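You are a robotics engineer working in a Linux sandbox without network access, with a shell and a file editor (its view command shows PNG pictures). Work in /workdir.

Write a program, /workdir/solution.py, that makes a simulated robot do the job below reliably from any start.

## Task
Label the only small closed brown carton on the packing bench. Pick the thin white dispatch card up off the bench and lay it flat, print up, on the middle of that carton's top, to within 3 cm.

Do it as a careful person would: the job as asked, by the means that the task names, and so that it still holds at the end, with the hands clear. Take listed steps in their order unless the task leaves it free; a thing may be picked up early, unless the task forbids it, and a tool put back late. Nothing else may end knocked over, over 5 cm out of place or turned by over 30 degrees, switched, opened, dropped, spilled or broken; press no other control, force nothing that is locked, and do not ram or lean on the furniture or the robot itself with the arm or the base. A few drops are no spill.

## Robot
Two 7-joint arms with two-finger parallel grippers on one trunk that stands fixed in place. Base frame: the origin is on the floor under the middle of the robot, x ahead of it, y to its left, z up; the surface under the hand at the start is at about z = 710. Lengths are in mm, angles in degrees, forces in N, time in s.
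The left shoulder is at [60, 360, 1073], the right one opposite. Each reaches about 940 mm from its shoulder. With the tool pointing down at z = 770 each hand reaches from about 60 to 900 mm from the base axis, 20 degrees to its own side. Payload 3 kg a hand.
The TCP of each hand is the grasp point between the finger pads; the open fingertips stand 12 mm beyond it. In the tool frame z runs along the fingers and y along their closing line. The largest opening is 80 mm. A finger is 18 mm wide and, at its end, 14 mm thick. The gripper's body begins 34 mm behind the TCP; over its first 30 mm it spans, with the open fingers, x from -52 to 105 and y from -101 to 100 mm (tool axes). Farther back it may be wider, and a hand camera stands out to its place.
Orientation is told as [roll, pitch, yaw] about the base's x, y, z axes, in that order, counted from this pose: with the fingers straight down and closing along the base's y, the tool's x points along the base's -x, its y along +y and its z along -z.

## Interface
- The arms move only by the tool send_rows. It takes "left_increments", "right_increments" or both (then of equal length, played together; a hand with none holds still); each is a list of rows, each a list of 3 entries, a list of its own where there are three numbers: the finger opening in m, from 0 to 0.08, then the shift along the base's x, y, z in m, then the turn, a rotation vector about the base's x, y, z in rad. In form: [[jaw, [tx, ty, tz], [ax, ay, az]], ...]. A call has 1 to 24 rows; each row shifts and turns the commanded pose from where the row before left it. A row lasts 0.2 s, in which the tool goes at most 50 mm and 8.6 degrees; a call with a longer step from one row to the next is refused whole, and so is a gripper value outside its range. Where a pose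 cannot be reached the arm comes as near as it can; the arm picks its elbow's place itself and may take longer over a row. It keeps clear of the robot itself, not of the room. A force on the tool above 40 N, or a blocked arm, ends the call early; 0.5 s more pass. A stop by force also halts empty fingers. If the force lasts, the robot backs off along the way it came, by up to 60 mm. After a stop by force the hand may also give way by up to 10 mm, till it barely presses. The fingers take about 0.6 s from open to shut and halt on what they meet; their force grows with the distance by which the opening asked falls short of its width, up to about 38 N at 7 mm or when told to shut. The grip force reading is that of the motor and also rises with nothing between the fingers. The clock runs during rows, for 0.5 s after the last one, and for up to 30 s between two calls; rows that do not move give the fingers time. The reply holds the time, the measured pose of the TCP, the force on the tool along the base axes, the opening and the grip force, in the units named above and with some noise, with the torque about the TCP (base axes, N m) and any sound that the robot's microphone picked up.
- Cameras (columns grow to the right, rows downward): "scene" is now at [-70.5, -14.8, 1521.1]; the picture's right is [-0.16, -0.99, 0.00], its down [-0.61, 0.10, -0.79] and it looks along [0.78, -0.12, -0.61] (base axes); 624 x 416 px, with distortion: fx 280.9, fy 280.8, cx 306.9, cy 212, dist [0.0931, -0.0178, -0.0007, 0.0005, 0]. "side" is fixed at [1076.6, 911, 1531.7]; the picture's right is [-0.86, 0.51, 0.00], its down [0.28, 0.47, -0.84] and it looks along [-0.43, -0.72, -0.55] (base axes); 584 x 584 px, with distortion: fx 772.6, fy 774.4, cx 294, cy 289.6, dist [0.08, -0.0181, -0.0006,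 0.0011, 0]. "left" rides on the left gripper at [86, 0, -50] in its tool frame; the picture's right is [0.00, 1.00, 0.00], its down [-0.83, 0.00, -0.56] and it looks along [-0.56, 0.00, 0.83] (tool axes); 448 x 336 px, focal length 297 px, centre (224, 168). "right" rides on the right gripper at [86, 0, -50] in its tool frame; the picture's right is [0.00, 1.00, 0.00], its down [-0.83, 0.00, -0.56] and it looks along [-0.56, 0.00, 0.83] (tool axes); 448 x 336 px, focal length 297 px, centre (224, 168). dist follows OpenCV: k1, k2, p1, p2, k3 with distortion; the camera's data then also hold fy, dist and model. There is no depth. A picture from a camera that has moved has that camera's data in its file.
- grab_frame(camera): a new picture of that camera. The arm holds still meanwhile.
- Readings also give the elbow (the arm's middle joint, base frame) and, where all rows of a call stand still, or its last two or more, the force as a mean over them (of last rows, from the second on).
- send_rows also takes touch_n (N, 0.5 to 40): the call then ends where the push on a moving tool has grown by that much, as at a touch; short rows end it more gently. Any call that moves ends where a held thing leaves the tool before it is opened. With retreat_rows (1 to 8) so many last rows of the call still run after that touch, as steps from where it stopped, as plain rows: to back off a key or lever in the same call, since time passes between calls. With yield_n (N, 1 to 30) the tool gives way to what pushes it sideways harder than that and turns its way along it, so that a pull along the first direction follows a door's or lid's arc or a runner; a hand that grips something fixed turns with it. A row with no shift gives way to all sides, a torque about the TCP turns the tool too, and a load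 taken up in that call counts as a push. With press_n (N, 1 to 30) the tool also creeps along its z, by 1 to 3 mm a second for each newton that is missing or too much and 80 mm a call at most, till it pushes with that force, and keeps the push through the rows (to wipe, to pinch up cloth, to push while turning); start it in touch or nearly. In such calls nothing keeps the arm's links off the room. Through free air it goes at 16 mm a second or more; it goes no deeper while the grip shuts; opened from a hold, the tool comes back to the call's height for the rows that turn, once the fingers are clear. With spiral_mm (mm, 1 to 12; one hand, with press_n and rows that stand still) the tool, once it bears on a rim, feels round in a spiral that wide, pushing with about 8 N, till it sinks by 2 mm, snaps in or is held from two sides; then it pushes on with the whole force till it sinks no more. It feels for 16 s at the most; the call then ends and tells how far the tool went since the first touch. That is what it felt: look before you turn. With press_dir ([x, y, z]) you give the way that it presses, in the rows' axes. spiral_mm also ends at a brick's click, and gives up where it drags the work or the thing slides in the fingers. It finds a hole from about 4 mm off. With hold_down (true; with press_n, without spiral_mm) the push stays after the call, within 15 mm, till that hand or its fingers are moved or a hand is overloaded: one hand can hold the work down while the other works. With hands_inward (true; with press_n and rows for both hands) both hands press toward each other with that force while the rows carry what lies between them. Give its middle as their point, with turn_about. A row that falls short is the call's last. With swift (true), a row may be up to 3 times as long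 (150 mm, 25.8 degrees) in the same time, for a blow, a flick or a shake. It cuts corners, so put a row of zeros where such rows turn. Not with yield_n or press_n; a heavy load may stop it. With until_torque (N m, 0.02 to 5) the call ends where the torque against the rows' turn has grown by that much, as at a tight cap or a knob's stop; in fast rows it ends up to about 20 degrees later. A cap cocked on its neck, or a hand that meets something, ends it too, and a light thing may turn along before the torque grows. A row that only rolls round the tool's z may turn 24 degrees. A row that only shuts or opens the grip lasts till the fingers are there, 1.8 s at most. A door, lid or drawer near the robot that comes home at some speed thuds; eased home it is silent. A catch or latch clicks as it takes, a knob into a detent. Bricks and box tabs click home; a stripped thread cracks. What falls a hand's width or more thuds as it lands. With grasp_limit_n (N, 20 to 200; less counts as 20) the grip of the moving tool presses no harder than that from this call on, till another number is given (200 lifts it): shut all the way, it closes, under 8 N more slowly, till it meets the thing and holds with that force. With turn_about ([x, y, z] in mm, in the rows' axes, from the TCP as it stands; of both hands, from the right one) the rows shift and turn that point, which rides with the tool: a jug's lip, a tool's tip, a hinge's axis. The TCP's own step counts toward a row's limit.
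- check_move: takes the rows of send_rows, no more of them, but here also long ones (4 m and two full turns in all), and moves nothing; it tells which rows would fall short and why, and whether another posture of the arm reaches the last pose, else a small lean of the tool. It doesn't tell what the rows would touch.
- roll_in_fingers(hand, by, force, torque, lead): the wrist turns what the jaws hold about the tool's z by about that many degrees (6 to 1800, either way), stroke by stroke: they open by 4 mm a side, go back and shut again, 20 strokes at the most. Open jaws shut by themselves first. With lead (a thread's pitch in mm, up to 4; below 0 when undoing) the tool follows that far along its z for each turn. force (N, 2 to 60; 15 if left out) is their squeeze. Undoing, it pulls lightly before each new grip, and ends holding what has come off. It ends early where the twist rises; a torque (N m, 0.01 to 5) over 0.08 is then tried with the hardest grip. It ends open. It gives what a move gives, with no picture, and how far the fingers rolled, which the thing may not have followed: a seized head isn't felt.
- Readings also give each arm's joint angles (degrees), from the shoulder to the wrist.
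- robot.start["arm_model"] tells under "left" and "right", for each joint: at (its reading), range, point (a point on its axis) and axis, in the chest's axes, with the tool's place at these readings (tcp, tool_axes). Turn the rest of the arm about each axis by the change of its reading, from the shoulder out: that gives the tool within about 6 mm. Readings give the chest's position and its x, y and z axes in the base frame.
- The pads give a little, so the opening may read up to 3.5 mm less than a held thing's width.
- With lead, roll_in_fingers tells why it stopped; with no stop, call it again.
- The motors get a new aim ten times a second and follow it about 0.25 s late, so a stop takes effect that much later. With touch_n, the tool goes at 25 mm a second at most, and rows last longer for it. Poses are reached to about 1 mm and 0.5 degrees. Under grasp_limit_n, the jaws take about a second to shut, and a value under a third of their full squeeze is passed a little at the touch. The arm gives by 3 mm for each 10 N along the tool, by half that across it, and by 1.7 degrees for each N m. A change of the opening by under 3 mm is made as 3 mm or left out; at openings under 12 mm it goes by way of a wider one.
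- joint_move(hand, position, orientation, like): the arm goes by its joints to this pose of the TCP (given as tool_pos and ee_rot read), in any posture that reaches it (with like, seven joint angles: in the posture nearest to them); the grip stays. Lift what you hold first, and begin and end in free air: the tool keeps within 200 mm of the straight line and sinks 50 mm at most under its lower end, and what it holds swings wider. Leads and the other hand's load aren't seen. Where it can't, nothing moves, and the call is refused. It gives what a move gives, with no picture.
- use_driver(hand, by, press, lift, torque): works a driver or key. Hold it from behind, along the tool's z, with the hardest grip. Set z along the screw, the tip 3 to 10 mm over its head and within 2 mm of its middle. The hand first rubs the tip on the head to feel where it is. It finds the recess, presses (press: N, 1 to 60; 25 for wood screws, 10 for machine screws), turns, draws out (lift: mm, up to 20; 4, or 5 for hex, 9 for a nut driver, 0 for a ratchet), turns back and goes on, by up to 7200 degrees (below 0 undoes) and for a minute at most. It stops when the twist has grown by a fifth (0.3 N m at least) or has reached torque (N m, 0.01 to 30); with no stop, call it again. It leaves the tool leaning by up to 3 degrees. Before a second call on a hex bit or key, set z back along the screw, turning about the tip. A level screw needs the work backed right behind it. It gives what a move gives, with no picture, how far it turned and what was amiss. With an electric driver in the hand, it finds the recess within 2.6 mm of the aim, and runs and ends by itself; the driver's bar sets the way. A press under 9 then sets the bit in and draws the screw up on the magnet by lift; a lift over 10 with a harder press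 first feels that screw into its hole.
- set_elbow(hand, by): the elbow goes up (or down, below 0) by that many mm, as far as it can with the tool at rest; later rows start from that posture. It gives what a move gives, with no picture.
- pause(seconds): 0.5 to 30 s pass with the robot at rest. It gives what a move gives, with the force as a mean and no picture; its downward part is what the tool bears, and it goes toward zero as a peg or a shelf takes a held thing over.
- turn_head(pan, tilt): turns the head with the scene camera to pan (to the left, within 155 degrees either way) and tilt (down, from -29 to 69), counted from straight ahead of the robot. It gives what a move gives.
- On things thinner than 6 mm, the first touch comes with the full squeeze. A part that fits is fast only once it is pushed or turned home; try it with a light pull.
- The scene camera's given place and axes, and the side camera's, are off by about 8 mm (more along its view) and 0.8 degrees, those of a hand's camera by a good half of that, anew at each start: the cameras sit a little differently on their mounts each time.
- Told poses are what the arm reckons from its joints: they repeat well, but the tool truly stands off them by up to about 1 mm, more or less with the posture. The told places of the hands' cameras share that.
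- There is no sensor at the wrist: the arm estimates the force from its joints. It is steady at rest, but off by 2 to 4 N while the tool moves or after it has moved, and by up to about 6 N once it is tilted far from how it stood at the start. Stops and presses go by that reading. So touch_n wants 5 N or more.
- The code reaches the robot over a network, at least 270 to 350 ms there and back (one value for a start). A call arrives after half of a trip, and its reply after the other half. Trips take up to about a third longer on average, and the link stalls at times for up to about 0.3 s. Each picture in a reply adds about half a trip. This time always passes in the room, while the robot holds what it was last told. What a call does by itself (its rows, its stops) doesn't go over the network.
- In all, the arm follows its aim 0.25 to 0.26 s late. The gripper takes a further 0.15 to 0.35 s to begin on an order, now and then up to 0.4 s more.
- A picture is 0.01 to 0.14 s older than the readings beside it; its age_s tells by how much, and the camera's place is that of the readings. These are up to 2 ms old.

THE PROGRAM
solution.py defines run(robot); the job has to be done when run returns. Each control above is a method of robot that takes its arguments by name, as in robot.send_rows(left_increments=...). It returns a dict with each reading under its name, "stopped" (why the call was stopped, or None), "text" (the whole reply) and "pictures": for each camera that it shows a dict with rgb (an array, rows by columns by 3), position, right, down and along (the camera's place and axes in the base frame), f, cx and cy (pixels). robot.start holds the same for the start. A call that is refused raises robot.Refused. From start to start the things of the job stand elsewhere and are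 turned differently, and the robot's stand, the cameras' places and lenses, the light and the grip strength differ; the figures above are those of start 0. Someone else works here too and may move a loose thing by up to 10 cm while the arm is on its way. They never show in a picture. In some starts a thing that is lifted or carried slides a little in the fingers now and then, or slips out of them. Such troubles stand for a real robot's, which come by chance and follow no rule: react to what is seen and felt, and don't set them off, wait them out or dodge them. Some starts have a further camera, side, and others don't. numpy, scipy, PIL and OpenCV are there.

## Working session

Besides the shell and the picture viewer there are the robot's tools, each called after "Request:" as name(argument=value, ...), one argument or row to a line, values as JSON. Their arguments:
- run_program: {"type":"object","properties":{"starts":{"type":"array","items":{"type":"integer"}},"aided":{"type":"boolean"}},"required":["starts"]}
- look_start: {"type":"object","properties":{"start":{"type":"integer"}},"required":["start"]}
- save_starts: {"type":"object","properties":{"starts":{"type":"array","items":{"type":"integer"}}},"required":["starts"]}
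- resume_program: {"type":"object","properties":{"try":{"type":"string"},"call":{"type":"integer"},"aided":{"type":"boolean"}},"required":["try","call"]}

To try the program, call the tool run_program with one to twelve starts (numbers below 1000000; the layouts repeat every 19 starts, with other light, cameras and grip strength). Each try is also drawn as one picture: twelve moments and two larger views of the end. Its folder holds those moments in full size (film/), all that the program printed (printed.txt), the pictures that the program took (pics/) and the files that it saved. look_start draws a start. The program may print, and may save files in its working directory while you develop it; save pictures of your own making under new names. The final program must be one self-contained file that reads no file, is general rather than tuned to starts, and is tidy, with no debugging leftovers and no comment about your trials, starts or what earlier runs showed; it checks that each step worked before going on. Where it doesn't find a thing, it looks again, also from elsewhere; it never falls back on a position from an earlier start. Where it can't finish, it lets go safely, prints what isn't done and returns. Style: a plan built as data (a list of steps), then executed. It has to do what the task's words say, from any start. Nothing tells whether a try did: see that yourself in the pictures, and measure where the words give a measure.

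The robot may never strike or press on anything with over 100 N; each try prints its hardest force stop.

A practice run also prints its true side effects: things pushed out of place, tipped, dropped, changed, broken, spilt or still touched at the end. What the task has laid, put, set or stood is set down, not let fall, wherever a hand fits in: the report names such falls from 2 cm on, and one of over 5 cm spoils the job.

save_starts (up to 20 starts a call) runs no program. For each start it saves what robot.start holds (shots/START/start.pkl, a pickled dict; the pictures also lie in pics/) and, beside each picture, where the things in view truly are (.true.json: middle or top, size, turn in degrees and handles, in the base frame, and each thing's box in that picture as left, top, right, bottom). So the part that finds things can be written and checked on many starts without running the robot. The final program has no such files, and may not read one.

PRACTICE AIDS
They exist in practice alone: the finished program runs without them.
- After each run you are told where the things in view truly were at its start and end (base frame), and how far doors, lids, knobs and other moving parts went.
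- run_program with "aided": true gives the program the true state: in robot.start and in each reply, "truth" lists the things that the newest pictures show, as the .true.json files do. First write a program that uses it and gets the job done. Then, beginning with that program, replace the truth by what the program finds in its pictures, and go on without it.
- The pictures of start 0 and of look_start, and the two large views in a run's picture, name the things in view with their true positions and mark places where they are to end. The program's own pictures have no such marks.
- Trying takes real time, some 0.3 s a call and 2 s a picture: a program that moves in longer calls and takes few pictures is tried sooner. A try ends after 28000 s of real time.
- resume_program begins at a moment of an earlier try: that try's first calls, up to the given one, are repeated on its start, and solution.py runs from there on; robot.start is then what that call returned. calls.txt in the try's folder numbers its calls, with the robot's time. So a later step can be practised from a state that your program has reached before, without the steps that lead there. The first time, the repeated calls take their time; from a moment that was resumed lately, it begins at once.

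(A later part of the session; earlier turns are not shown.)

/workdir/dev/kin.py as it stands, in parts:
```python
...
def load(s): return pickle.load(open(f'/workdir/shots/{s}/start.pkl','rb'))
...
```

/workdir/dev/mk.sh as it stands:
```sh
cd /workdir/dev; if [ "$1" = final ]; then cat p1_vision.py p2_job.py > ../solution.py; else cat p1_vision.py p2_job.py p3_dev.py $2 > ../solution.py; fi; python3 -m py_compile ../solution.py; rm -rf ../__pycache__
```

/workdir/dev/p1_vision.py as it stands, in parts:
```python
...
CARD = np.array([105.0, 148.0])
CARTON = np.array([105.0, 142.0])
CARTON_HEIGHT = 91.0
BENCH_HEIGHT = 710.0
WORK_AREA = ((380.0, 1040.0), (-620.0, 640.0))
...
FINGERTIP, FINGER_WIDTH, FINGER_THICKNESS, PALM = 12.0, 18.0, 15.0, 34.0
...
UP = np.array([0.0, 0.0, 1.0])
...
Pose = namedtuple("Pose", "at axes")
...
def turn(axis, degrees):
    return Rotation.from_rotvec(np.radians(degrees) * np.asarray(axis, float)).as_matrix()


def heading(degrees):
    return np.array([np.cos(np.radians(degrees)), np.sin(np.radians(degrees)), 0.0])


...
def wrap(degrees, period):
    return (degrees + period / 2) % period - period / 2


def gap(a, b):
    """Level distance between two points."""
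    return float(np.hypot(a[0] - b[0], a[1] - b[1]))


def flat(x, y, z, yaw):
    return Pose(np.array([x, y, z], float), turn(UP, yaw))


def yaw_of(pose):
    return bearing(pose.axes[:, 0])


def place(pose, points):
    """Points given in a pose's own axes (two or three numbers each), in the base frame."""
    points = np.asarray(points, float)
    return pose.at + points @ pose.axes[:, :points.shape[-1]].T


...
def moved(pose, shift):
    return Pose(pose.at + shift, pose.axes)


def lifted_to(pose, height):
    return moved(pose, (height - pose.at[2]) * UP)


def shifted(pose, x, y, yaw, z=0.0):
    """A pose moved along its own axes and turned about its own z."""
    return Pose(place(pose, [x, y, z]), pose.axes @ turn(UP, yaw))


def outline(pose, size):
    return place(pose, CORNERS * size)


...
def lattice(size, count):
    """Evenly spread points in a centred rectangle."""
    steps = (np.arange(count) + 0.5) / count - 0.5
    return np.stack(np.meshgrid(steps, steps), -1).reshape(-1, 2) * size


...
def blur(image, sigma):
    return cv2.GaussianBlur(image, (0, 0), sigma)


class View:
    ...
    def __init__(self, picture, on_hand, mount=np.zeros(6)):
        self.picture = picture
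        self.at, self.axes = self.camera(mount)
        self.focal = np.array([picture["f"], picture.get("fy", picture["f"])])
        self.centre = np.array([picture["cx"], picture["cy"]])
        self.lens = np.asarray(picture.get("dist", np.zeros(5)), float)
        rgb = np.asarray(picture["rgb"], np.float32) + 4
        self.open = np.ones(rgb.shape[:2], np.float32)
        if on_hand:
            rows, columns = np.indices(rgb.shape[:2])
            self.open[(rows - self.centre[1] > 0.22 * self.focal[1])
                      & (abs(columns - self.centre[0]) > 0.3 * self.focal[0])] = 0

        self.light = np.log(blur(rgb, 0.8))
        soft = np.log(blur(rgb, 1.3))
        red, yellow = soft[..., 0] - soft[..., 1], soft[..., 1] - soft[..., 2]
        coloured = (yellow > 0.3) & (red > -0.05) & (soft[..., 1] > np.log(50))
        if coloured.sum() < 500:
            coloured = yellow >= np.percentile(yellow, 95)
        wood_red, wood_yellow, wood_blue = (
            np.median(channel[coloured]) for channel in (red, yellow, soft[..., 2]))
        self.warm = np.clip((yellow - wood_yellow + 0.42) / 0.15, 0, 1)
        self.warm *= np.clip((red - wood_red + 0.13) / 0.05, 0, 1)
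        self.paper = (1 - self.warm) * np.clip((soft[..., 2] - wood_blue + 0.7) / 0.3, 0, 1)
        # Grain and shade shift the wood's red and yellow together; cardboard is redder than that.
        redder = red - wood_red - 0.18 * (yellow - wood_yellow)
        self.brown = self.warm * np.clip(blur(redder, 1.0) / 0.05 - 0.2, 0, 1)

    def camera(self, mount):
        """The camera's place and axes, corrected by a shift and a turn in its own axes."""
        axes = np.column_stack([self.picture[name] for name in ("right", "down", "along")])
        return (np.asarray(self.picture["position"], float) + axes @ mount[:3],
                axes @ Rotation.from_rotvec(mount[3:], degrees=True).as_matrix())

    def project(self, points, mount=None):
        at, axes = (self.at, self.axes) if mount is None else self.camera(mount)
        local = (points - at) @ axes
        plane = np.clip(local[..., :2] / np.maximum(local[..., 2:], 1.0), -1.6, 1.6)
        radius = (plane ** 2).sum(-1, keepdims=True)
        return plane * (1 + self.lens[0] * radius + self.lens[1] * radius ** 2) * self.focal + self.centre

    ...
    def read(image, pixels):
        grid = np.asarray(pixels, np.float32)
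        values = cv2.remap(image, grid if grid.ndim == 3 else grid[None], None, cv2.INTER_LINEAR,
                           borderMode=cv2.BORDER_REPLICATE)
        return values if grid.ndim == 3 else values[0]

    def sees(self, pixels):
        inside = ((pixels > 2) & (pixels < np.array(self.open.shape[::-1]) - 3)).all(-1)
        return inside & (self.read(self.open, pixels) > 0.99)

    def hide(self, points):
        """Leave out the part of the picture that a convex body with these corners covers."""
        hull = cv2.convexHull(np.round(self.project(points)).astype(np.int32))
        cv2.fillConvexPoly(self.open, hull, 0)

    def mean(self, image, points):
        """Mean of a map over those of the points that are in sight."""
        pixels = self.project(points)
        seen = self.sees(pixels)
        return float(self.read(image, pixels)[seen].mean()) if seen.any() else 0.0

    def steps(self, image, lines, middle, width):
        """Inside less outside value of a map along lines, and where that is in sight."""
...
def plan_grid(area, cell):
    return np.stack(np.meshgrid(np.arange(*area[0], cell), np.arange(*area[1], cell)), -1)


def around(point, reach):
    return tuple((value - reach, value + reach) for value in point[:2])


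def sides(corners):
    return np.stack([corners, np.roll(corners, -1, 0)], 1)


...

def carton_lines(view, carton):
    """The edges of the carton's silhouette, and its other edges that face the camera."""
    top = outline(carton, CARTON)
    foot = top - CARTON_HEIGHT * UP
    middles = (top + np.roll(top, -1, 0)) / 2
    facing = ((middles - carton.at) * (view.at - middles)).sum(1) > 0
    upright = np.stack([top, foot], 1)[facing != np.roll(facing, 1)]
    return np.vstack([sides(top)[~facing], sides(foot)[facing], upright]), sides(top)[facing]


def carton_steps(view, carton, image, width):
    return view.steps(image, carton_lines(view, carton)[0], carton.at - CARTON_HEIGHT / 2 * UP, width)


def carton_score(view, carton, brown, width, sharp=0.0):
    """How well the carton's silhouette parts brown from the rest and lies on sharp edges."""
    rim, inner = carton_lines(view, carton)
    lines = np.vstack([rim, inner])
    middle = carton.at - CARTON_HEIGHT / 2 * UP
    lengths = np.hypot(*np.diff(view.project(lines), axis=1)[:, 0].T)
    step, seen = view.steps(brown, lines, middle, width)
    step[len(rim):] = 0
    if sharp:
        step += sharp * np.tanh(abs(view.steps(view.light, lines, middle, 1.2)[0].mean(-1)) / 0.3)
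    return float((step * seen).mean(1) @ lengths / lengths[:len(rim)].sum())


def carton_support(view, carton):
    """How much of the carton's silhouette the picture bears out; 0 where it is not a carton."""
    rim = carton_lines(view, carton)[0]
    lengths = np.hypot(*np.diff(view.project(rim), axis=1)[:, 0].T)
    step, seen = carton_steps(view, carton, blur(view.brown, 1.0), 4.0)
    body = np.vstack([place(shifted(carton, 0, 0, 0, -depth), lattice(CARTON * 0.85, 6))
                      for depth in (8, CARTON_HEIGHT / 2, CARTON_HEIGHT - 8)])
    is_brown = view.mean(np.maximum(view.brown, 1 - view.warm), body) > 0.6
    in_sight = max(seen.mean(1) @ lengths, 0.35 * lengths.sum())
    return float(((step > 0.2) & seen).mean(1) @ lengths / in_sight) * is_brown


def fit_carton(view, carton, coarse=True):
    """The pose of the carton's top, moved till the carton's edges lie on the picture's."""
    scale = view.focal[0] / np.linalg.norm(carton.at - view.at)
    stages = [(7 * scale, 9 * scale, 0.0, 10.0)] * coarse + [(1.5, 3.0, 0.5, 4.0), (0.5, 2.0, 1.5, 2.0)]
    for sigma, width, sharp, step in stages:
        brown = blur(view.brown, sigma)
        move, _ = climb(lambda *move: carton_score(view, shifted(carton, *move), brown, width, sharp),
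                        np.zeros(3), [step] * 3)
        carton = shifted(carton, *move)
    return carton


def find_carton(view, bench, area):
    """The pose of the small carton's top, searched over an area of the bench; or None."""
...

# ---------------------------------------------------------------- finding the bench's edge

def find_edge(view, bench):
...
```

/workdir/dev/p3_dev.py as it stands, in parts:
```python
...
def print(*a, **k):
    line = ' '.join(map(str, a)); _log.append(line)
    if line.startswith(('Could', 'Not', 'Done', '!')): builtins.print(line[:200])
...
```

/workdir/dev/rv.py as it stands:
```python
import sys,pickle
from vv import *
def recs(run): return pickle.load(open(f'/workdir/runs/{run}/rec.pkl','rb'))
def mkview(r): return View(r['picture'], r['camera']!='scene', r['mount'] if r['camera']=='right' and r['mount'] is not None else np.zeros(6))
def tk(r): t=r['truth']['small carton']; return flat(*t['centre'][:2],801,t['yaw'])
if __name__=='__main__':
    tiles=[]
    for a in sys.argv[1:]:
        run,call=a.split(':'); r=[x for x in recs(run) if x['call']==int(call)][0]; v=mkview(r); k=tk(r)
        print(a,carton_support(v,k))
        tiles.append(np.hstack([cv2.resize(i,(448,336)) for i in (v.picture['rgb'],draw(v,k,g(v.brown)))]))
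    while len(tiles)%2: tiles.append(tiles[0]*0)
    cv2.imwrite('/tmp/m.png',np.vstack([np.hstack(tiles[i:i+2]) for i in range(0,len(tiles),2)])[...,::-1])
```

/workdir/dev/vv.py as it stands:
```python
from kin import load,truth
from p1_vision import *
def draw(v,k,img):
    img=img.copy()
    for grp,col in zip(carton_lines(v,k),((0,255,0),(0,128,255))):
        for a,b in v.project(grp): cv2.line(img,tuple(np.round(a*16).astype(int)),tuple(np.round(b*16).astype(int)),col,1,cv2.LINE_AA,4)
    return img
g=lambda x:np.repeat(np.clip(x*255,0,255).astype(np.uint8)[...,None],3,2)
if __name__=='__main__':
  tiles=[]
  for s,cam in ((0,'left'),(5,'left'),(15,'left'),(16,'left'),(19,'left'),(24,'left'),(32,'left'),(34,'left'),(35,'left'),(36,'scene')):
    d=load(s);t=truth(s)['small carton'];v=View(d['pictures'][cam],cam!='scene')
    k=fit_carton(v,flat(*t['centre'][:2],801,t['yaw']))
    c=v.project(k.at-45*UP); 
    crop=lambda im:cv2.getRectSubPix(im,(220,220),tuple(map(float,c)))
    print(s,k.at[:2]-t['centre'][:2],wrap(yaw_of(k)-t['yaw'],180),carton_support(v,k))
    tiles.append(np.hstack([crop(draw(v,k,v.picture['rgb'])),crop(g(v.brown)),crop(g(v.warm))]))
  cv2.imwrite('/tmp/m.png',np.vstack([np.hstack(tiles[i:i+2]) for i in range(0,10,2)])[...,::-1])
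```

```bash
cd /workdir/dev; cat > col.py <<'EOF'
import glob,pickle
from rv import *
def allrecs(pats=('017','020','021')):
    out=[]
    for p in pats:
        for f in sorted(glob.glob(f'/workdir/runs/{p}_start*/rec.pkl')):
            for r in pickle.load(open(f,'rb')): r['run']=f.split('/')[-2]; out.append(r)
    return out
def feats(v):
    rgb=np.asarray(v.picture['rgb'],np.float32)+4
    soft=np.log(blur(rgb,1.3)); red,yellow=soft[...,0]-soft[...,1],soft[...,1]-soft[...,2]
    c=(yellow>0.3)&(red>-0.05)&(soft[...,1]>np.log(50))
    return np.dstack([red-np.median(red[c]),yellow-np.median(yellow[c]),soft[...,1]-np.median(soft[...,1][c])])
def hull(v,pts):
    m=np.zeros(v.open.shape,np.uint8); cv2.fillConvexPoly(m,cv2.convexHull(np.round(v.project(pts)).astype(np.int32)),1); return m>0
def box(k,size,h=91): t=outline(k,size); return np.vstack([t,t-h*UP])
if __name__=='__main__':
    R=allrecs(); X=[];Y=[];rng=np.random.default_rng(0)
    for r in R:
        if r['camera']!='right' or r['mount'] is None or not(r['step'].startswith(('find the carton','carry','lay'))): continue
        v=mkview(r); k=tk(r)
        if not v.sees(v.project(k.at[None]))[0]: continue
        F=feats(v); ok=(v.open>0)&(v.warm>0.5)
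        if not r['step'].startswith('find'):
            L=Pose(*r['left']); ok&=~hull(v,place(L,[[x,y,z] for x in(-70,110) for y in(-110,110) for z in(-20,-260)]))
            t=r['truth']['dispatch card']; ok&=~hull(v,box(flat(*t['centre'][:2],t['centre'][2]+20,t['yaw']+90),CARD+14,40))
        top=hull(v,outline(k,CARTON-14)); ins=hull(v,box(k,CARTON-14,84))
        ring=hull(v,box(k,CARTON+170))&~hull(v,box(moved(k,3*UP),CARTON+10,97))&hull(v,np.array([[480,-400,710],[850,-400,710],[850,480,710],[480,480,710.]]))&(F[...,0]<0.15)
        for m,y in((top,1),(ins&~top,2),(ring,0)):
            f=F[m&ok]
            if len(f)>200: X.append(f[rng.choice(len(f),600 if y==0 else 300)]); Y.append(np.full(len(X[-1]),y))
    X=np.vstack(X);Y=np.concatenate(Y); np.savez('/tmp/col.npz',X=X,Y=Y); print(np.bincount(Y))
    def plot(a,b,ra,rb):
        H=[np.histogram2d(b[Y==y],a[Y==y],400,[rb,ra])[0] for y in (1,0,2)]
        return np.dstack([np.clip(np.log1p(h)*70,0,255) for h in H]).astype(np.uint8)[::-1]
    cv2.imwrite('/tmp/m.png',np.hstack([plot(X[:,1],X[:,0],(-.4,.5),(-.1,.25)),plot(X[:,2],X[:,0],(-2,.5),(-.1,.25)),plot(X[:,2],X[:,1],(-2,.5),(-.4,.5))])[...,::-1])
EOF
python3 col.py
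```

```text
[74400 29400 36900]
```

View /tmp/m.png

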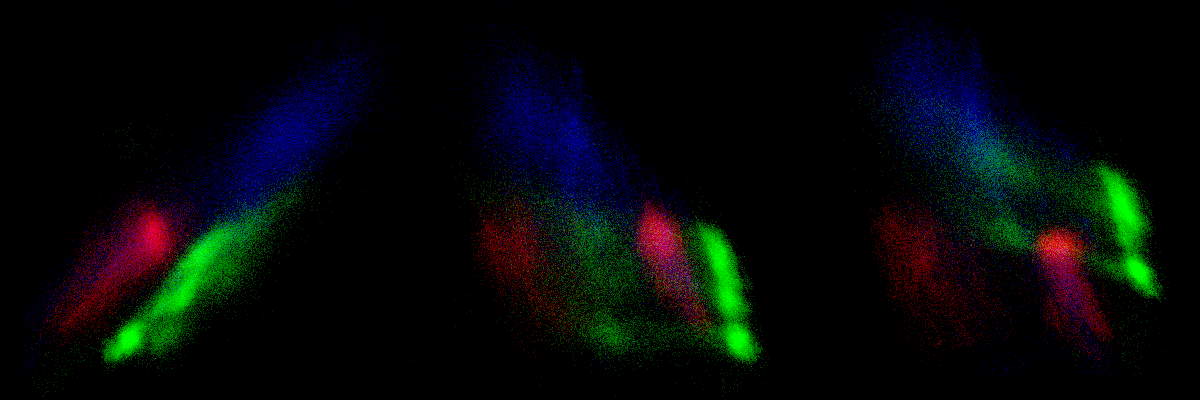

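```bash
cd /workdir/dev; python3 - <<'EOF'
import numpy as np
from scipy.optimize import minimize
d=np.load('/tmp/col.npz');X=d['X'];Y=d['Y'];y=(Y>0)*2-1.
dark=(X[:,2]<-0.3)&(Y==0)
wt=np.where(dark,3,1.)
for cols in ([0,1],[0,1,2]):
    A=np.c_[X[:,cols],np.ones(len(X))]
    r=minimize(lambda w:(wt*np.logaddexp(0,-y*(A@w))).mean(),np.zeros(A.shape[1]),method='BFGS')
    w=r.x/r.x[0]; s=A@w
    print(w.round(3),r.x[0].round(0),'top',(s[Y==1]>0).mean(),'side',(s[Y==2]>0).mean(),'wood',(s[Y==0]>0).mean(),'shadow',(s[dark]>0).mean(), dark.sum())
    for k in(0,1,2): print('  ',np.percentile(s[Y==k],[5,25,50,75,95]).round(3))
EOF
```

```text
[ 1.    -0.281 -0.025] 149.0 top 0.9690136054421769 side 0.8957723577235772 wood 0.015658602150537635 shadow 0.032898433110681066 16019
   [-0.056 -0.042 -0.033 -0.018 -0.006]
   [0.004 0.019 0.03  0.041 0.059]
   [-0.01   0.016  0.033  0.049  0.071]
[ 1.    -0.309 -0.017 -0.033] 134.0 top 0.9899319727891156 side 0.9005420054200542 wood 0.011196236559139785 shadow 0.04681940196017229 16019
   [-0.057 -0.048 -0.039 -0.025 -0.011]
   [0.01  0.024 0.035 0.047 0.067]
   [-0.011  0.018  0.036  0.053  0.076]
```

```bash
cd /workdir/dev; python3 - <<'EOF'
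v=open('p1_vision.py').read()
v=v.replace("""        wood_red, wood_yellow, wood_blue = (
            np.median(channel[coloured]) for channel in (red, yellow, soft[..., 2]))
        self.warm = np.clip((yellow - wood_yellow + 0.42) / 0.15, 0, 1)
        self.warm *= np.clip((red - wood_red + 0.13) / 0.05, 0, 1)
        self.paper = (1 - self.warm) * np.clip((soft[..., 2] - wood_blue + 0.7) / 0.3, 0, 1)
        # Grain and shade shift the wood's red and yellow together; cardboard is redder than that.
        redder = red - wood_red - 0.18 * (yellow - wood_yellow)
        self.brown = self.warm * np.clip(blur(redder, 1.0) / 0.05 - 0.2, 0, 1)
""","""        # From here on, colours are counted from that of the bench's wood.
        red, yellow, green, blue = (channel - np.median(channel[coloured])
                                    for channel in (red, yellow, soft[..., 1], soft[..., 2]))
        self.warm = np.clip((yellow + 0.42) / 0.15, 0, 1) * np.clip((red + 0.13) / 0.05, 0, 1)
        self.paper = (1 - self.warm) * np.clip((blue + 0.7) / 0.3, 0, 1)
        # Grain and shade shift the wood's red and yellow together; cardboard is redder than that.
        redder = blur(red - 0.3 * yellow - 0.015 * green, 1.0)
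        self.brown = self.warm * np.clip((redder - 0.015) / 0.035, 0, 1)
""")
open('p1_vision.py','w').write(v)
EOF
cat > dims.py <<'EOF'
from col import *
R=[r for r in allrecs() if r['camera']=='right' and r['mount'] is not None and r['step'].startswith(('find the carton','carry'))]
V=[]
for r in R:
    v=mkview(r);k=tk(r)
    if np.linalg.norm(v.project(k.at[None])[0]-v.centre)<90 and r['step'].startswith('find'): V.append((v,k))
print(len(V))
# rectified top and side views, averaged in the carton's frame
def rect(v,k,z):
    grid=plan_grid(((-80,80),(-100,100)),0.4); return v.read(np.asarray(v.picture['rgb'],np.float32),v.project(place(shifted(k,0,0,0,z),grid)))
t=[]
for v,k in V[:10]:
    im=rect(v,k,0).astype(np.uint8).copy(); cv2.rectangle(im,(int(27.5/.4),int(29/.4)),(int(132.5/.4),int(171/.4)),(0,255,0),1); t.append(im)
cv2.imwrite('/tmp/m.png',np.vstack([np.hstack(t[:5]),np.hstack(t[5:10])])[...,::-1])
EOF
python3 dims.py
```

```text
34
```

View /tmp/m.png

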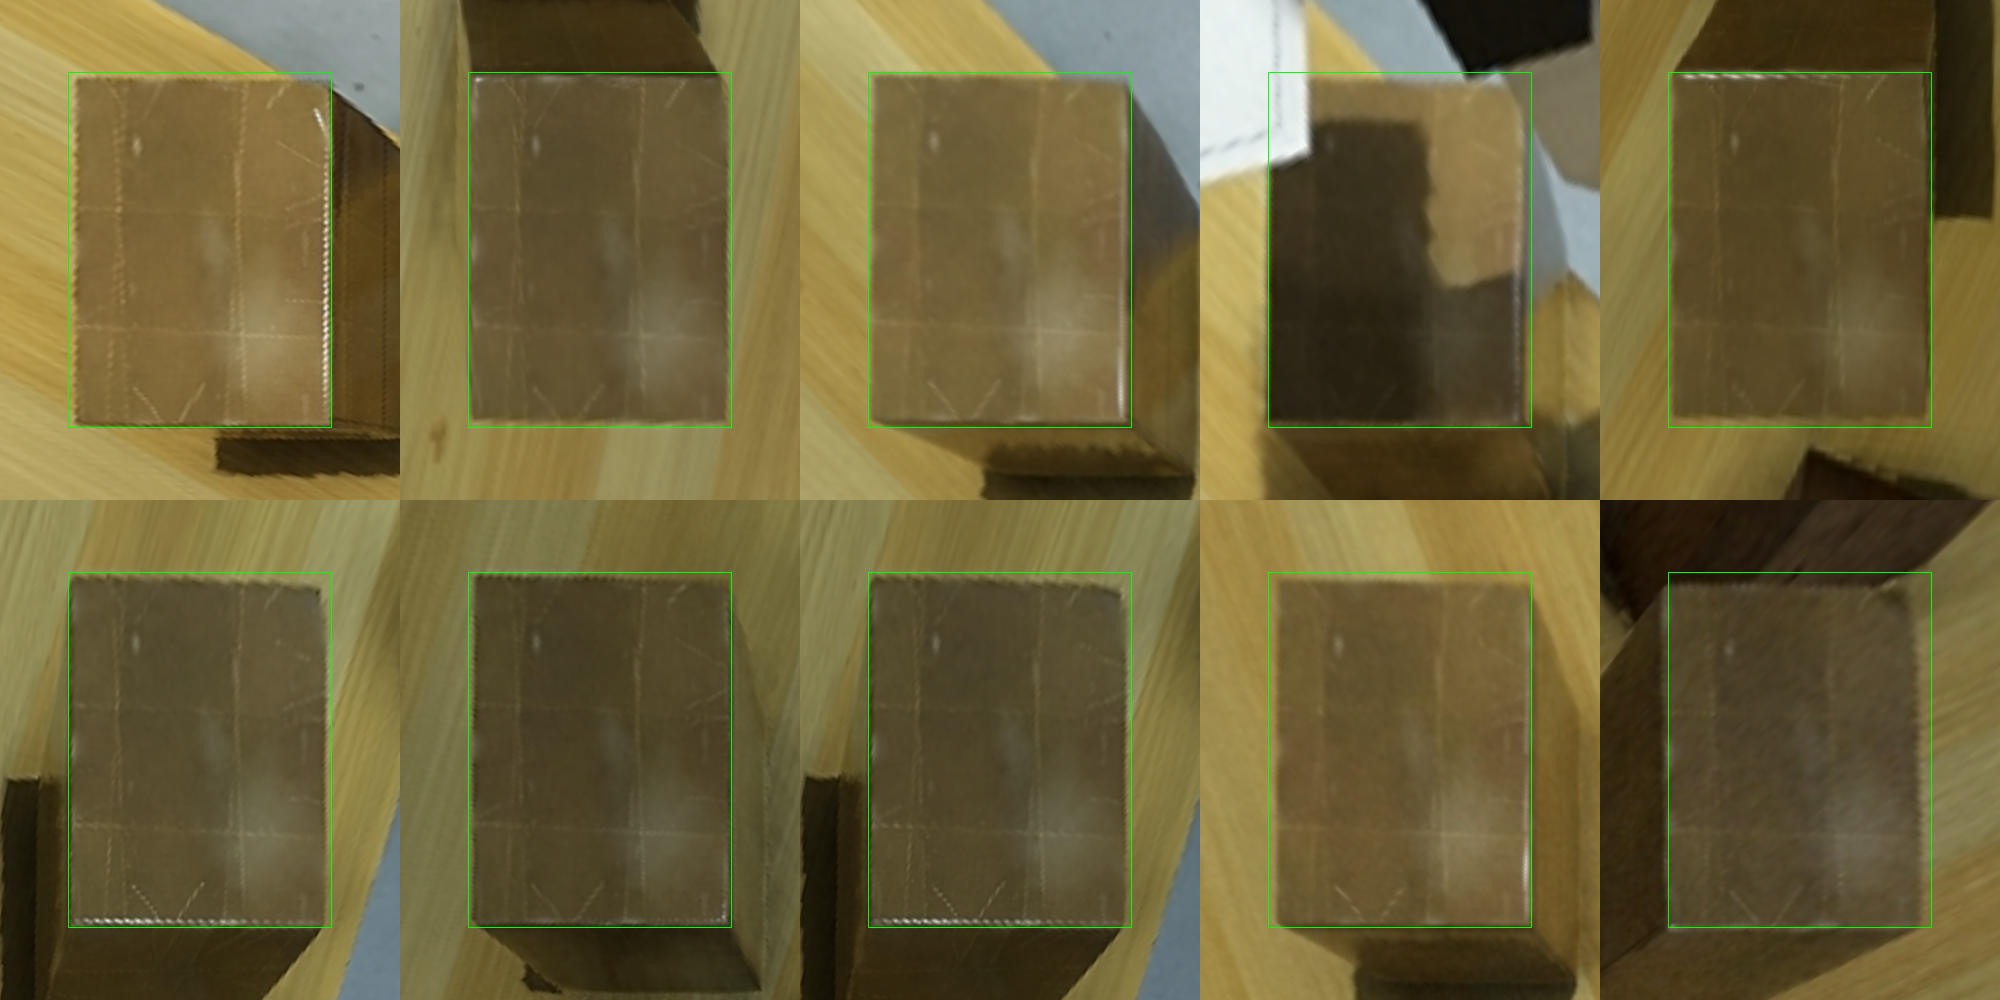

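```bash
cd /workdir/dev; sed -i 's/^CARTON = np.array(\[105.0, 142.0\])/CARTON = np.array([102.0, 138.0])/; s/^CARTON_HEIGHT = 91.0/CARTON_HEIGHT = 91.0/' p1_vision.py
cat > evk.py <<'EOF'
from col import *
import sys
def hide_hand(v,r):
    L=Pose(*r['left']); t=r['truth']['dispatch card']
    h=L.axes[:,2]*[1,1,0]; h/=np.linalg.norm(h)
    card=Pose(np.array(t['centre'],float),turn(np.cross(UP,h),t['tilt'])@turn(UP,t['yaw']+90))
    v.hide(outline(card,CARD+8))
    if t['centre'][2]>805: v.hide(place(L,[[x,y,z] for x in(-45,45) for y in(-104,104) for z in(-PALM,-200)])); v.hide(place(L,[[x,y,z] for x in(-12,12) for y in(-28,28) for z in(-PALM,12)]))
if __name__=='__main__':
  rng=np.random.default_rng(1); res={}
  for r in allrecs():
    if 'small carton' not in r['truth']: continue
    v=mkview(r);k=tk(r); st=r['step'].split()[0]
    if r['camera']=='scene':
        if st!='gauge': continue
        kind='scene'; area=WORK_AREA
    elif r['camera']=='right' and r['mount'] is not None and np.linalg.norm(v.project(k.at[None])[0]-v.centre)<110 and st in('find','carry','lay','check'):
        kind=st; area=around(k.at+rng.uniform(-60,60,3),130)
        if r['truth']['dispatch card']['centre'][2]>790: hide_hand(v,r); kind+='H'
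    else: continue
    f=find_carton(v,710,area)
    e=(999,0,0,carton_support(v,k)) if f is None else (gap(f.at,k.at),wrap(yaw_of(f)-yaw_of(k),180),carton_support(v,f),carton_support(v,k))
    res.setdefault(kind,[]).append((*e,r['run'],r['call']))
  for kind,L in res.items():
    a=np.array([l[:4] for l in L]); ok=a[:,0]<999
    print(kind,len(L),'none',(~ok).sum(),'err',np.percentile(a[ok,0],[50,90,100]).round(1),'yaw',np.percentile(abs(a[ok,1]),[50,90,100]).round(1),'sup',np.percentile(a[ok,2],[0,10,50]).round(2))
    print('    ',[f'{l[4]}:{l[5]} {l[0]:.0f} {l[1]:.0f} {l[3]:.2f}' for l in L if l[0]>(60 if kind=='scene' else 7) or abs(l[1])>10][:14])
EOF
time python3 evk.py
```

```text
scene 26 none 0 err [18.7 28.9 48.7] yaw [0.6 1.8 3. ] sup [0.77 0.88 1.  ]
     []
find 33 none 2 err [1.8 2.9 3.3] yaw [0.6 1.1 1.2] sup [0.69 0.71 0.81]
     ['017_start5:31 999 0 0.52', '021_start18:31 999 0 0.55']
carryH 59 none 1 err [ 1.6  5.7 25.7] yaw [ 0.6  2.6 83.9] sup [0.63 0.71 0.87]
     ['017_start3:92 26 84 0.00', '017_start3:110 999 0 0.00', '021_start20:89 8 0 0.83']
layH 25 none 7 err [ 1.8 19.  22.4] yaw [ 0.9 12.9 88.1] sup [0.69 0.71 0.87]
     ['017_start0:79 999 0 0.96', '017_start5:87 22 -88 1.00', '017_start6:80 8 -11 0.70', '020_start10:68 18 -13 0.66', '020_start14:91 7 -2 0.87', '020_start7:90 999 0 0.82', '021_start15:92 999 0 0.55', '021_start16:79 999 0 0.89', '021_start19:103 999 0 0.88', '021_start20:91 999 0 0.93', '021_start22:82 21 -13 0.63', '021_start25:86 999 0 0.57']
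checkH 25 none 10 err [ 2.2 25.8 26.7] yaw [ 0.8 89.5 90. ] sup [0.6  0.63 0.71]
     ['017_start0:94 999 0 0.91', '017_start5:102 26 90 0.91', '017_start6:95 20 69 0.70', '020_start10:83 15 -20 0.65', '020_start11:118 999 0 1.00', '020_start13:96 999 0 0.44', '020_start7:105 16 28 0.80', '020_start9:93 999 0 0.74', '021_start15:107 999 0 0.23', '021_start16:94 999 0 0.27', '021_start17:93 27 -90 0.00', '021_start19:118 8 9 0.84', '021_start22:97 999 0 0.00', '021_start24:106 26 -89 0.88']
findH 1 none 0 err [2.7 2.7 2.7] yaw [2. 2. 2.] sup [0.69 0.69 0.69]
     []/workdir/dev/evk.py:5: RuntimeWarning: invalid value encountered in divide
  h=L.axes[:,2]*[1,1,0]; h/=np.linalg.norm(h)
/workdir/dev/p1_vision.py:189: RuntimeWarning: invalid value encountered in cast
  hull = cv2.convexHull(np.round(self.project(points)).astype(np.int32))

real	1m3.527s
user	1m3.095s
sys	0m0.441s
```

```bash
cd /workdir/dev; python3 rv.py 017_start5:31 021_start18:31 021_start15:107 021_start16:94 021_start17:93 021_start22:97 020_start13:96 021_start25:86
```

```text
017_start5:31 0.5206085229018439
021_start18:31 0.5465776135450294
021_start15:107 0.23449663203450527
021_start16:94 0.2717893617215493
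021_start17:93 0.7384773137413051
021_start22:97 0.518712072255417
020_start13:96 0.2329965132956659
021_start25:86 0.2698508636907458
```

View /tmp/m.png

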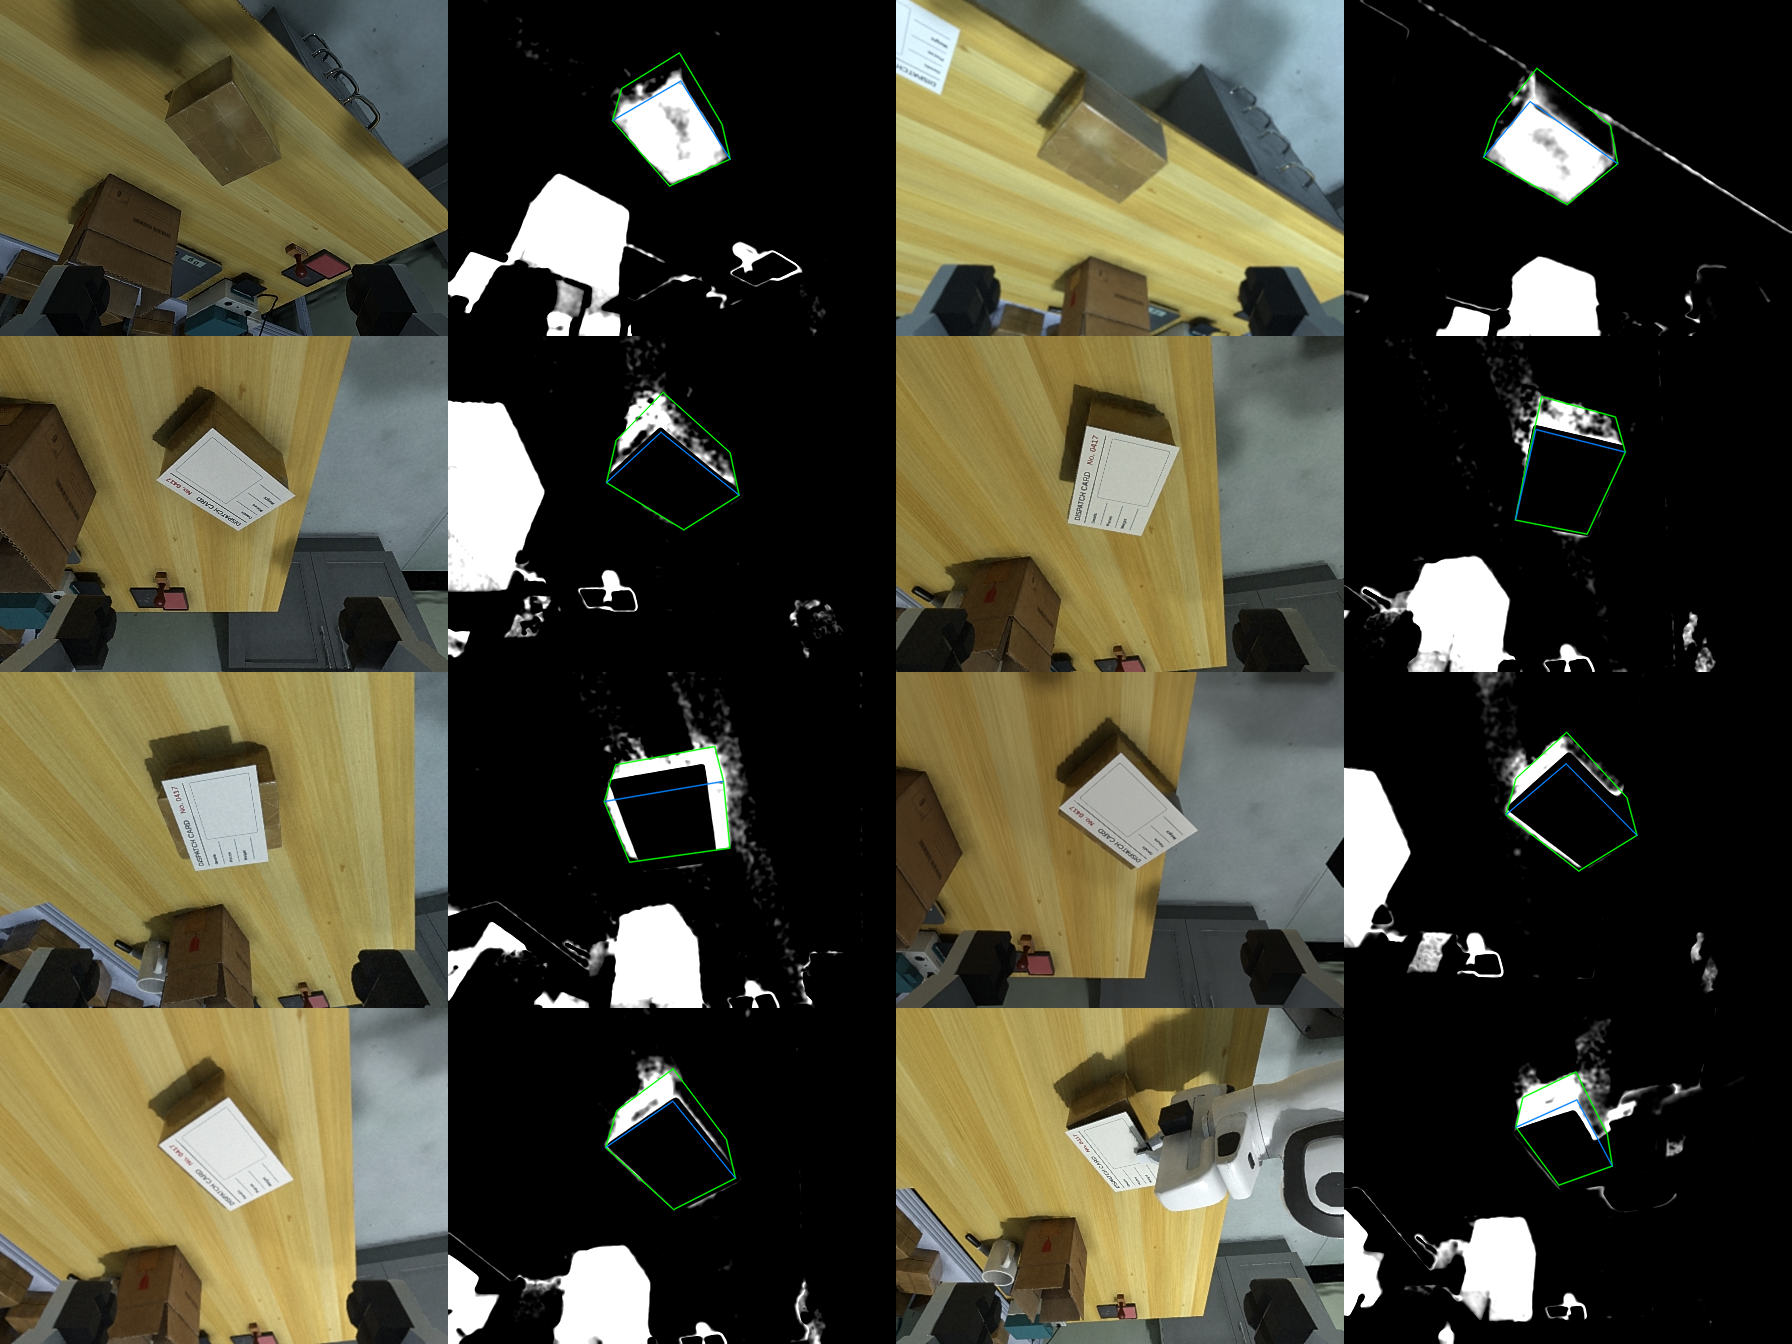

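```bash
cd /workdir/dev; python3 - <<'EOF'
v=open('p1_vision.py').read()
a=v.index('def carton_lines'); b=v.index('def fit_carton')
v=v[:a]+'''def carton_lines(view, carton):
    """The carton's edges that a camera sees: four of its top, those of its foot, two upright.

    Also gives which of the four sides face the camera.
    """
    top = outline(carton, CARTON)
    foot = top - CARTON_HEIGHT * UP
    middles = (top + np.roll(top, -1, 0)) / 2
    facing = ((middles - carton.at) * (view.at - middles)).sum(1) > 0
    upright = np.stack([top, foot], 1)[facing != np.roll(facing, 1)]
    return np.vstack([sides(top), sides(foot)[facing], upright]), facing


def rim_sum(view, lines, facing, values):
    """The sum of values along the edges at which the carton's brown ends.

    A glossy side may mirror the bench; then the brown ends at its top edge, not at its foot.
    """
    values = values.mean(1) * np.hypot(*np.diff(view.project(lines), axis=1)[:, 0].T)
    top, foot, upright = np.split(values, [4, 4 + facing.sum()])
    return float(top[~facing].sum() + np.maximum(top[facing], foot).sum() + upright.sum())


def carton_score(view, carton, brown, width, sharp=0.0):
    """How well the carton's rim parts brown from the rest, and its edges lie on sharp ones."""
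    lines, facing = carton_lines(view, carton)
    step, seen = view.steps(brown, lines, carton.at, width)
    score = rim_sum(view, lines, facing, step * seen) / rim_sum(view, lines, facing, np.ones_like(step))
    if sharp:
        contrast = abs(view.steps(view.light, lines, carton.at, 1.2)[0].mean(-1))
        score += sharp * float((np.tanh(contrast / 0.3) * seen).mean())
    return score


def carton_support(view, carton):
    """How much of the carton's rim the picture bears out; 0 where it is not a carton."""
    lines, facing = carton_lines(view, carton)
    step, seen = view.steps(blur(view.brown, 1.0), lines, carton.at, 4.0)
    found, in_sight, whole = (rim_sum(view, lines, facing, values)
                              for values in ((step > 0.2) & seen, seen, np.ones_like(step)))
    is_brown = view.mean(view.wood, place(carton, lattice(CARTON * 0.85, 8))) < 0.3
    return found / max(in_sight, 0.35 * whole) * is_brown


'''+v[b:]
v=v.replace("""        self.brown = self.warm * np.clip((redder - 0.015) / 0.035, 0, 1)
""","""        self.brown = self.warm * np.clip((redder - 0.015) / 0.035, 0, 1)
        self.wood = self.warm - self.brown
""")
v=v.replace("""# ---------------------------------------------------------------- finding the bench's edge
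""","""def changed_area(before, after, carton):
    \"\"\"The area near the carton that is brown in one of two views from one place, wood in the other.\"\"\"
    cell = 4.0
    points = place(lifted_to(carton, carton.at[2] - CARTON_HEIGHT / 2), plan_grid(around((0, 0), 170), cell))
    maps = []
    for view in (before, after):
        pixels = view.project(points)
        maps.append([(view.read(image, pixels) > 0.8) & view.sees(pixels) for image in (view.brown, view.wood)])
    (was_brown, was_wood), (is_brown, is_wood) = maps
    changed = (was_brown & is_wood | was_wood & is_brown).astype(np.uint8)
    return float(cv2.morphologyEx(changed, cv2.MORPH_OPEN, np.ones((3, 3), np.uint8)).sum() * cell ** 2)


# ---------------------------------------------------------------- finding the bench's edge
""")
open('p1_vision.py','w').write(v)
e=open('evk.py').read().replace("h/=np.linalg.norm(h)","h=h/np.linalg.norm(h) if t['tilt'] else heading(0)")
open('evk.py','w').write(e)
e=open('vv.py').read().replace("zip(carton_lines(v,k),","zip(np.split(carton_lines(v,k)[0],[4]),")
open('vv.py','w').write(e)
EOF
cat > evc.py <<'EOF'
from evk import *
import copy
R=allrecs(); runs={}
for r in R: runs.setdefault(r['run'],[]).append(r)
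for run,L in runs.items():
    c=[r for r in L if r['step'].startswith('carry')]; l=[r for r in L if r['step'].startswith('lay')]
    if not l: continue
    A,B,C=mkview(c[-2]),mkview(c[-1]),mkview(l[-1]); k=tk(c[0])
    for v,r in ((A,c[-2]),(B,c[-1]),(C,l[-1])): hide_hand(v,r)
    out=[changed_area(A,B,k),changed_area(A,C,k)]; sh=[]
    for a in range(0,360,90):
        A2=copy.copy(A); A2.at=A.at+35*heading(a); sh.append(changed_area(A2,C,k))
    print(run,out,sh)
EOF
python3 evc.py & python3 evk.py > /tmp/evk.txt; wait; cat /tmp/evk.txt
```

```text
017_start0 [0.0, 0.0] [2832.0, 2112.0, 1536.0, 896.0]
017_start2 [0.0, 0.0] [5520.0, 2240.0, 4832.0, 1440.0]
017_start4 [0.0, 0.0] [7920.0, 3440.0, 4896.0, 4080.0]
017_start5 [0.0, 0.0] [4176.0, 3360.0, 592.0, 1712.0]
017_start6 [0.0, 0.0] [3648.0, 2576.0, 3120.0, 2496.0]
020_start10 [0.0, 0.0] [4624.0, 4432.0, 2448.0, 5712.0]
020_start11 [0.0, 0.0] [12416.0, 3616.0, 9072.0, 3504.0]
020_start12 [0.0, 0.0] [6544.0, 4192.0, 1584.0, 3552.0]
020_start13 [0.0, 0.0] [8896.0, 2528.0, 6272.0, 1712.0]
020_start14 [0.0, 0.0] [3136.0, 3792.0, 1616.0, 3760.0]
020_start7 [0.0, 0.0] [8608.0, 5344.0, 7168.0, 4800.0]
020_start8 [0.0, 0.0] [6688.0, 3760.0, 4144.0, 4272.0]
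020_start9 [0.0, 0.0] [8032.0, 3872.0, 3632.0, 6656.0]
021_start15 [0.0, 0.0] [6512.0, 1696.0, 7648.0, 1232.0]
021_start16 [0.0, 0.0] [5712.0, 1584.0, 1632.0, 1472.0]
021_start17 [0.0, 0.0] [6128.0, 2960.0, 2304.0, 4048.0]
021_start18 [0.0, 0.0] [4704.0, 2592.0, 1392.0, 2448.0]
021_start19 [0.0, 0.0] [2464.0, 1856.0, 1264.0, 1024.0]
021_start20 [0.0, 0.0] [7648.0, 4544.0, 3376.0, 2800.0]
021_start22 [0.0, 0.0] [3328.0, 3728.0, 4000.0, 2192.0]
021_start24 [0.0, 0.0] [5408.0, 3136.0, 1936.0, 1552.0]
021_start25 [0.0, 0.0] [5360.0, 2608.0, 1936.0, 1488.0]
021_start26 [0.0, 0.0] [7344.0, 4848.0, 7216.0, 5696.0]
021_start27 [0.0, 0.0] [7408.0, 4384.0, 5152.0, 5424.0]
021_start28 [0.0, 0.0] [8224.0, 4352.0, 3536.0, 7136.0]
scene 26 none 0 err [19.7 28.3 48.9] yaw [0.7 2.2 4.1] sup [0.76 0.85 0.98]
     []
find 33 none 0 err [1.8 2.7 3.2] yaw [0.6 1.2 1.3] sup [0.73 0.77 0.86]
     []
carryH 59 none 2 err [ 1.7  3.8 42.1] yaw [ 0.7  1.8 84.5] sup [0.68 0.82 0.92]
     ['017_start3:92 26 84 0.76', '017_start3:105 27 -1 0.88', '017_start3:110 999 0 0.00', '020_start10:66 999 0 0.73', '021_start16:77 42 2 0.90']
layH 25 none 12 err [52.2 65.8 67.2] yaw [ 5.3 73.9 85.5] sup [0.61 0.66 0.7 ]
     ['017_start0:79 51 -4 0.96', '017_start2:82 999 0 0.85', '017_start4:67 999 0 0.91', '017_start5:87 67 -86 0.95', '017_start6:80 7 -11 0.76', '020_start10:68 999 0 0.66', '020_start11:103 999 0 0.93', '020_start12:89 999 0 0.91', '020_start13:81 999 0 0.91', '020_start14:91 52 -77 0.87', '020_start7:90 66 -57 0.79', '020_start8:114 55 -4 0.84', '020_start9:78 999 0 0.90', '021_start15:92 65 -60 0.59']
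checkH 25 none 14 err [21.  39.3 47.2] yaw [ 2.9 89.1 89.6] sup [0.6  0.63 0.68]
     ['017_start0:94 999 0 0.91', '017_start2:97 36 2 0.99', '017_start4:82 999 0 1.00', '017_start5:102 26 89 0.91', '017_start6:95 999 0 0.72', '020_start10:83 18 81 0.65', '020_start11:118 999 0 1.00', '020_start13:96 999 0 0.44', '020_start14:106 999 0 1.00', '020_start7:105 999 0 0.80', '020_start9:93 999 0 0.89', '021_start15:107 999 0 0.42', '021_start16:94 999 0 0.70', '021_start17:93 39 3 0.96']
findH 1 none 0 err [2.7 2.7 2.7] yaw [2. 2. 2.] sup [0.89 0.89 0.89]
     []
```

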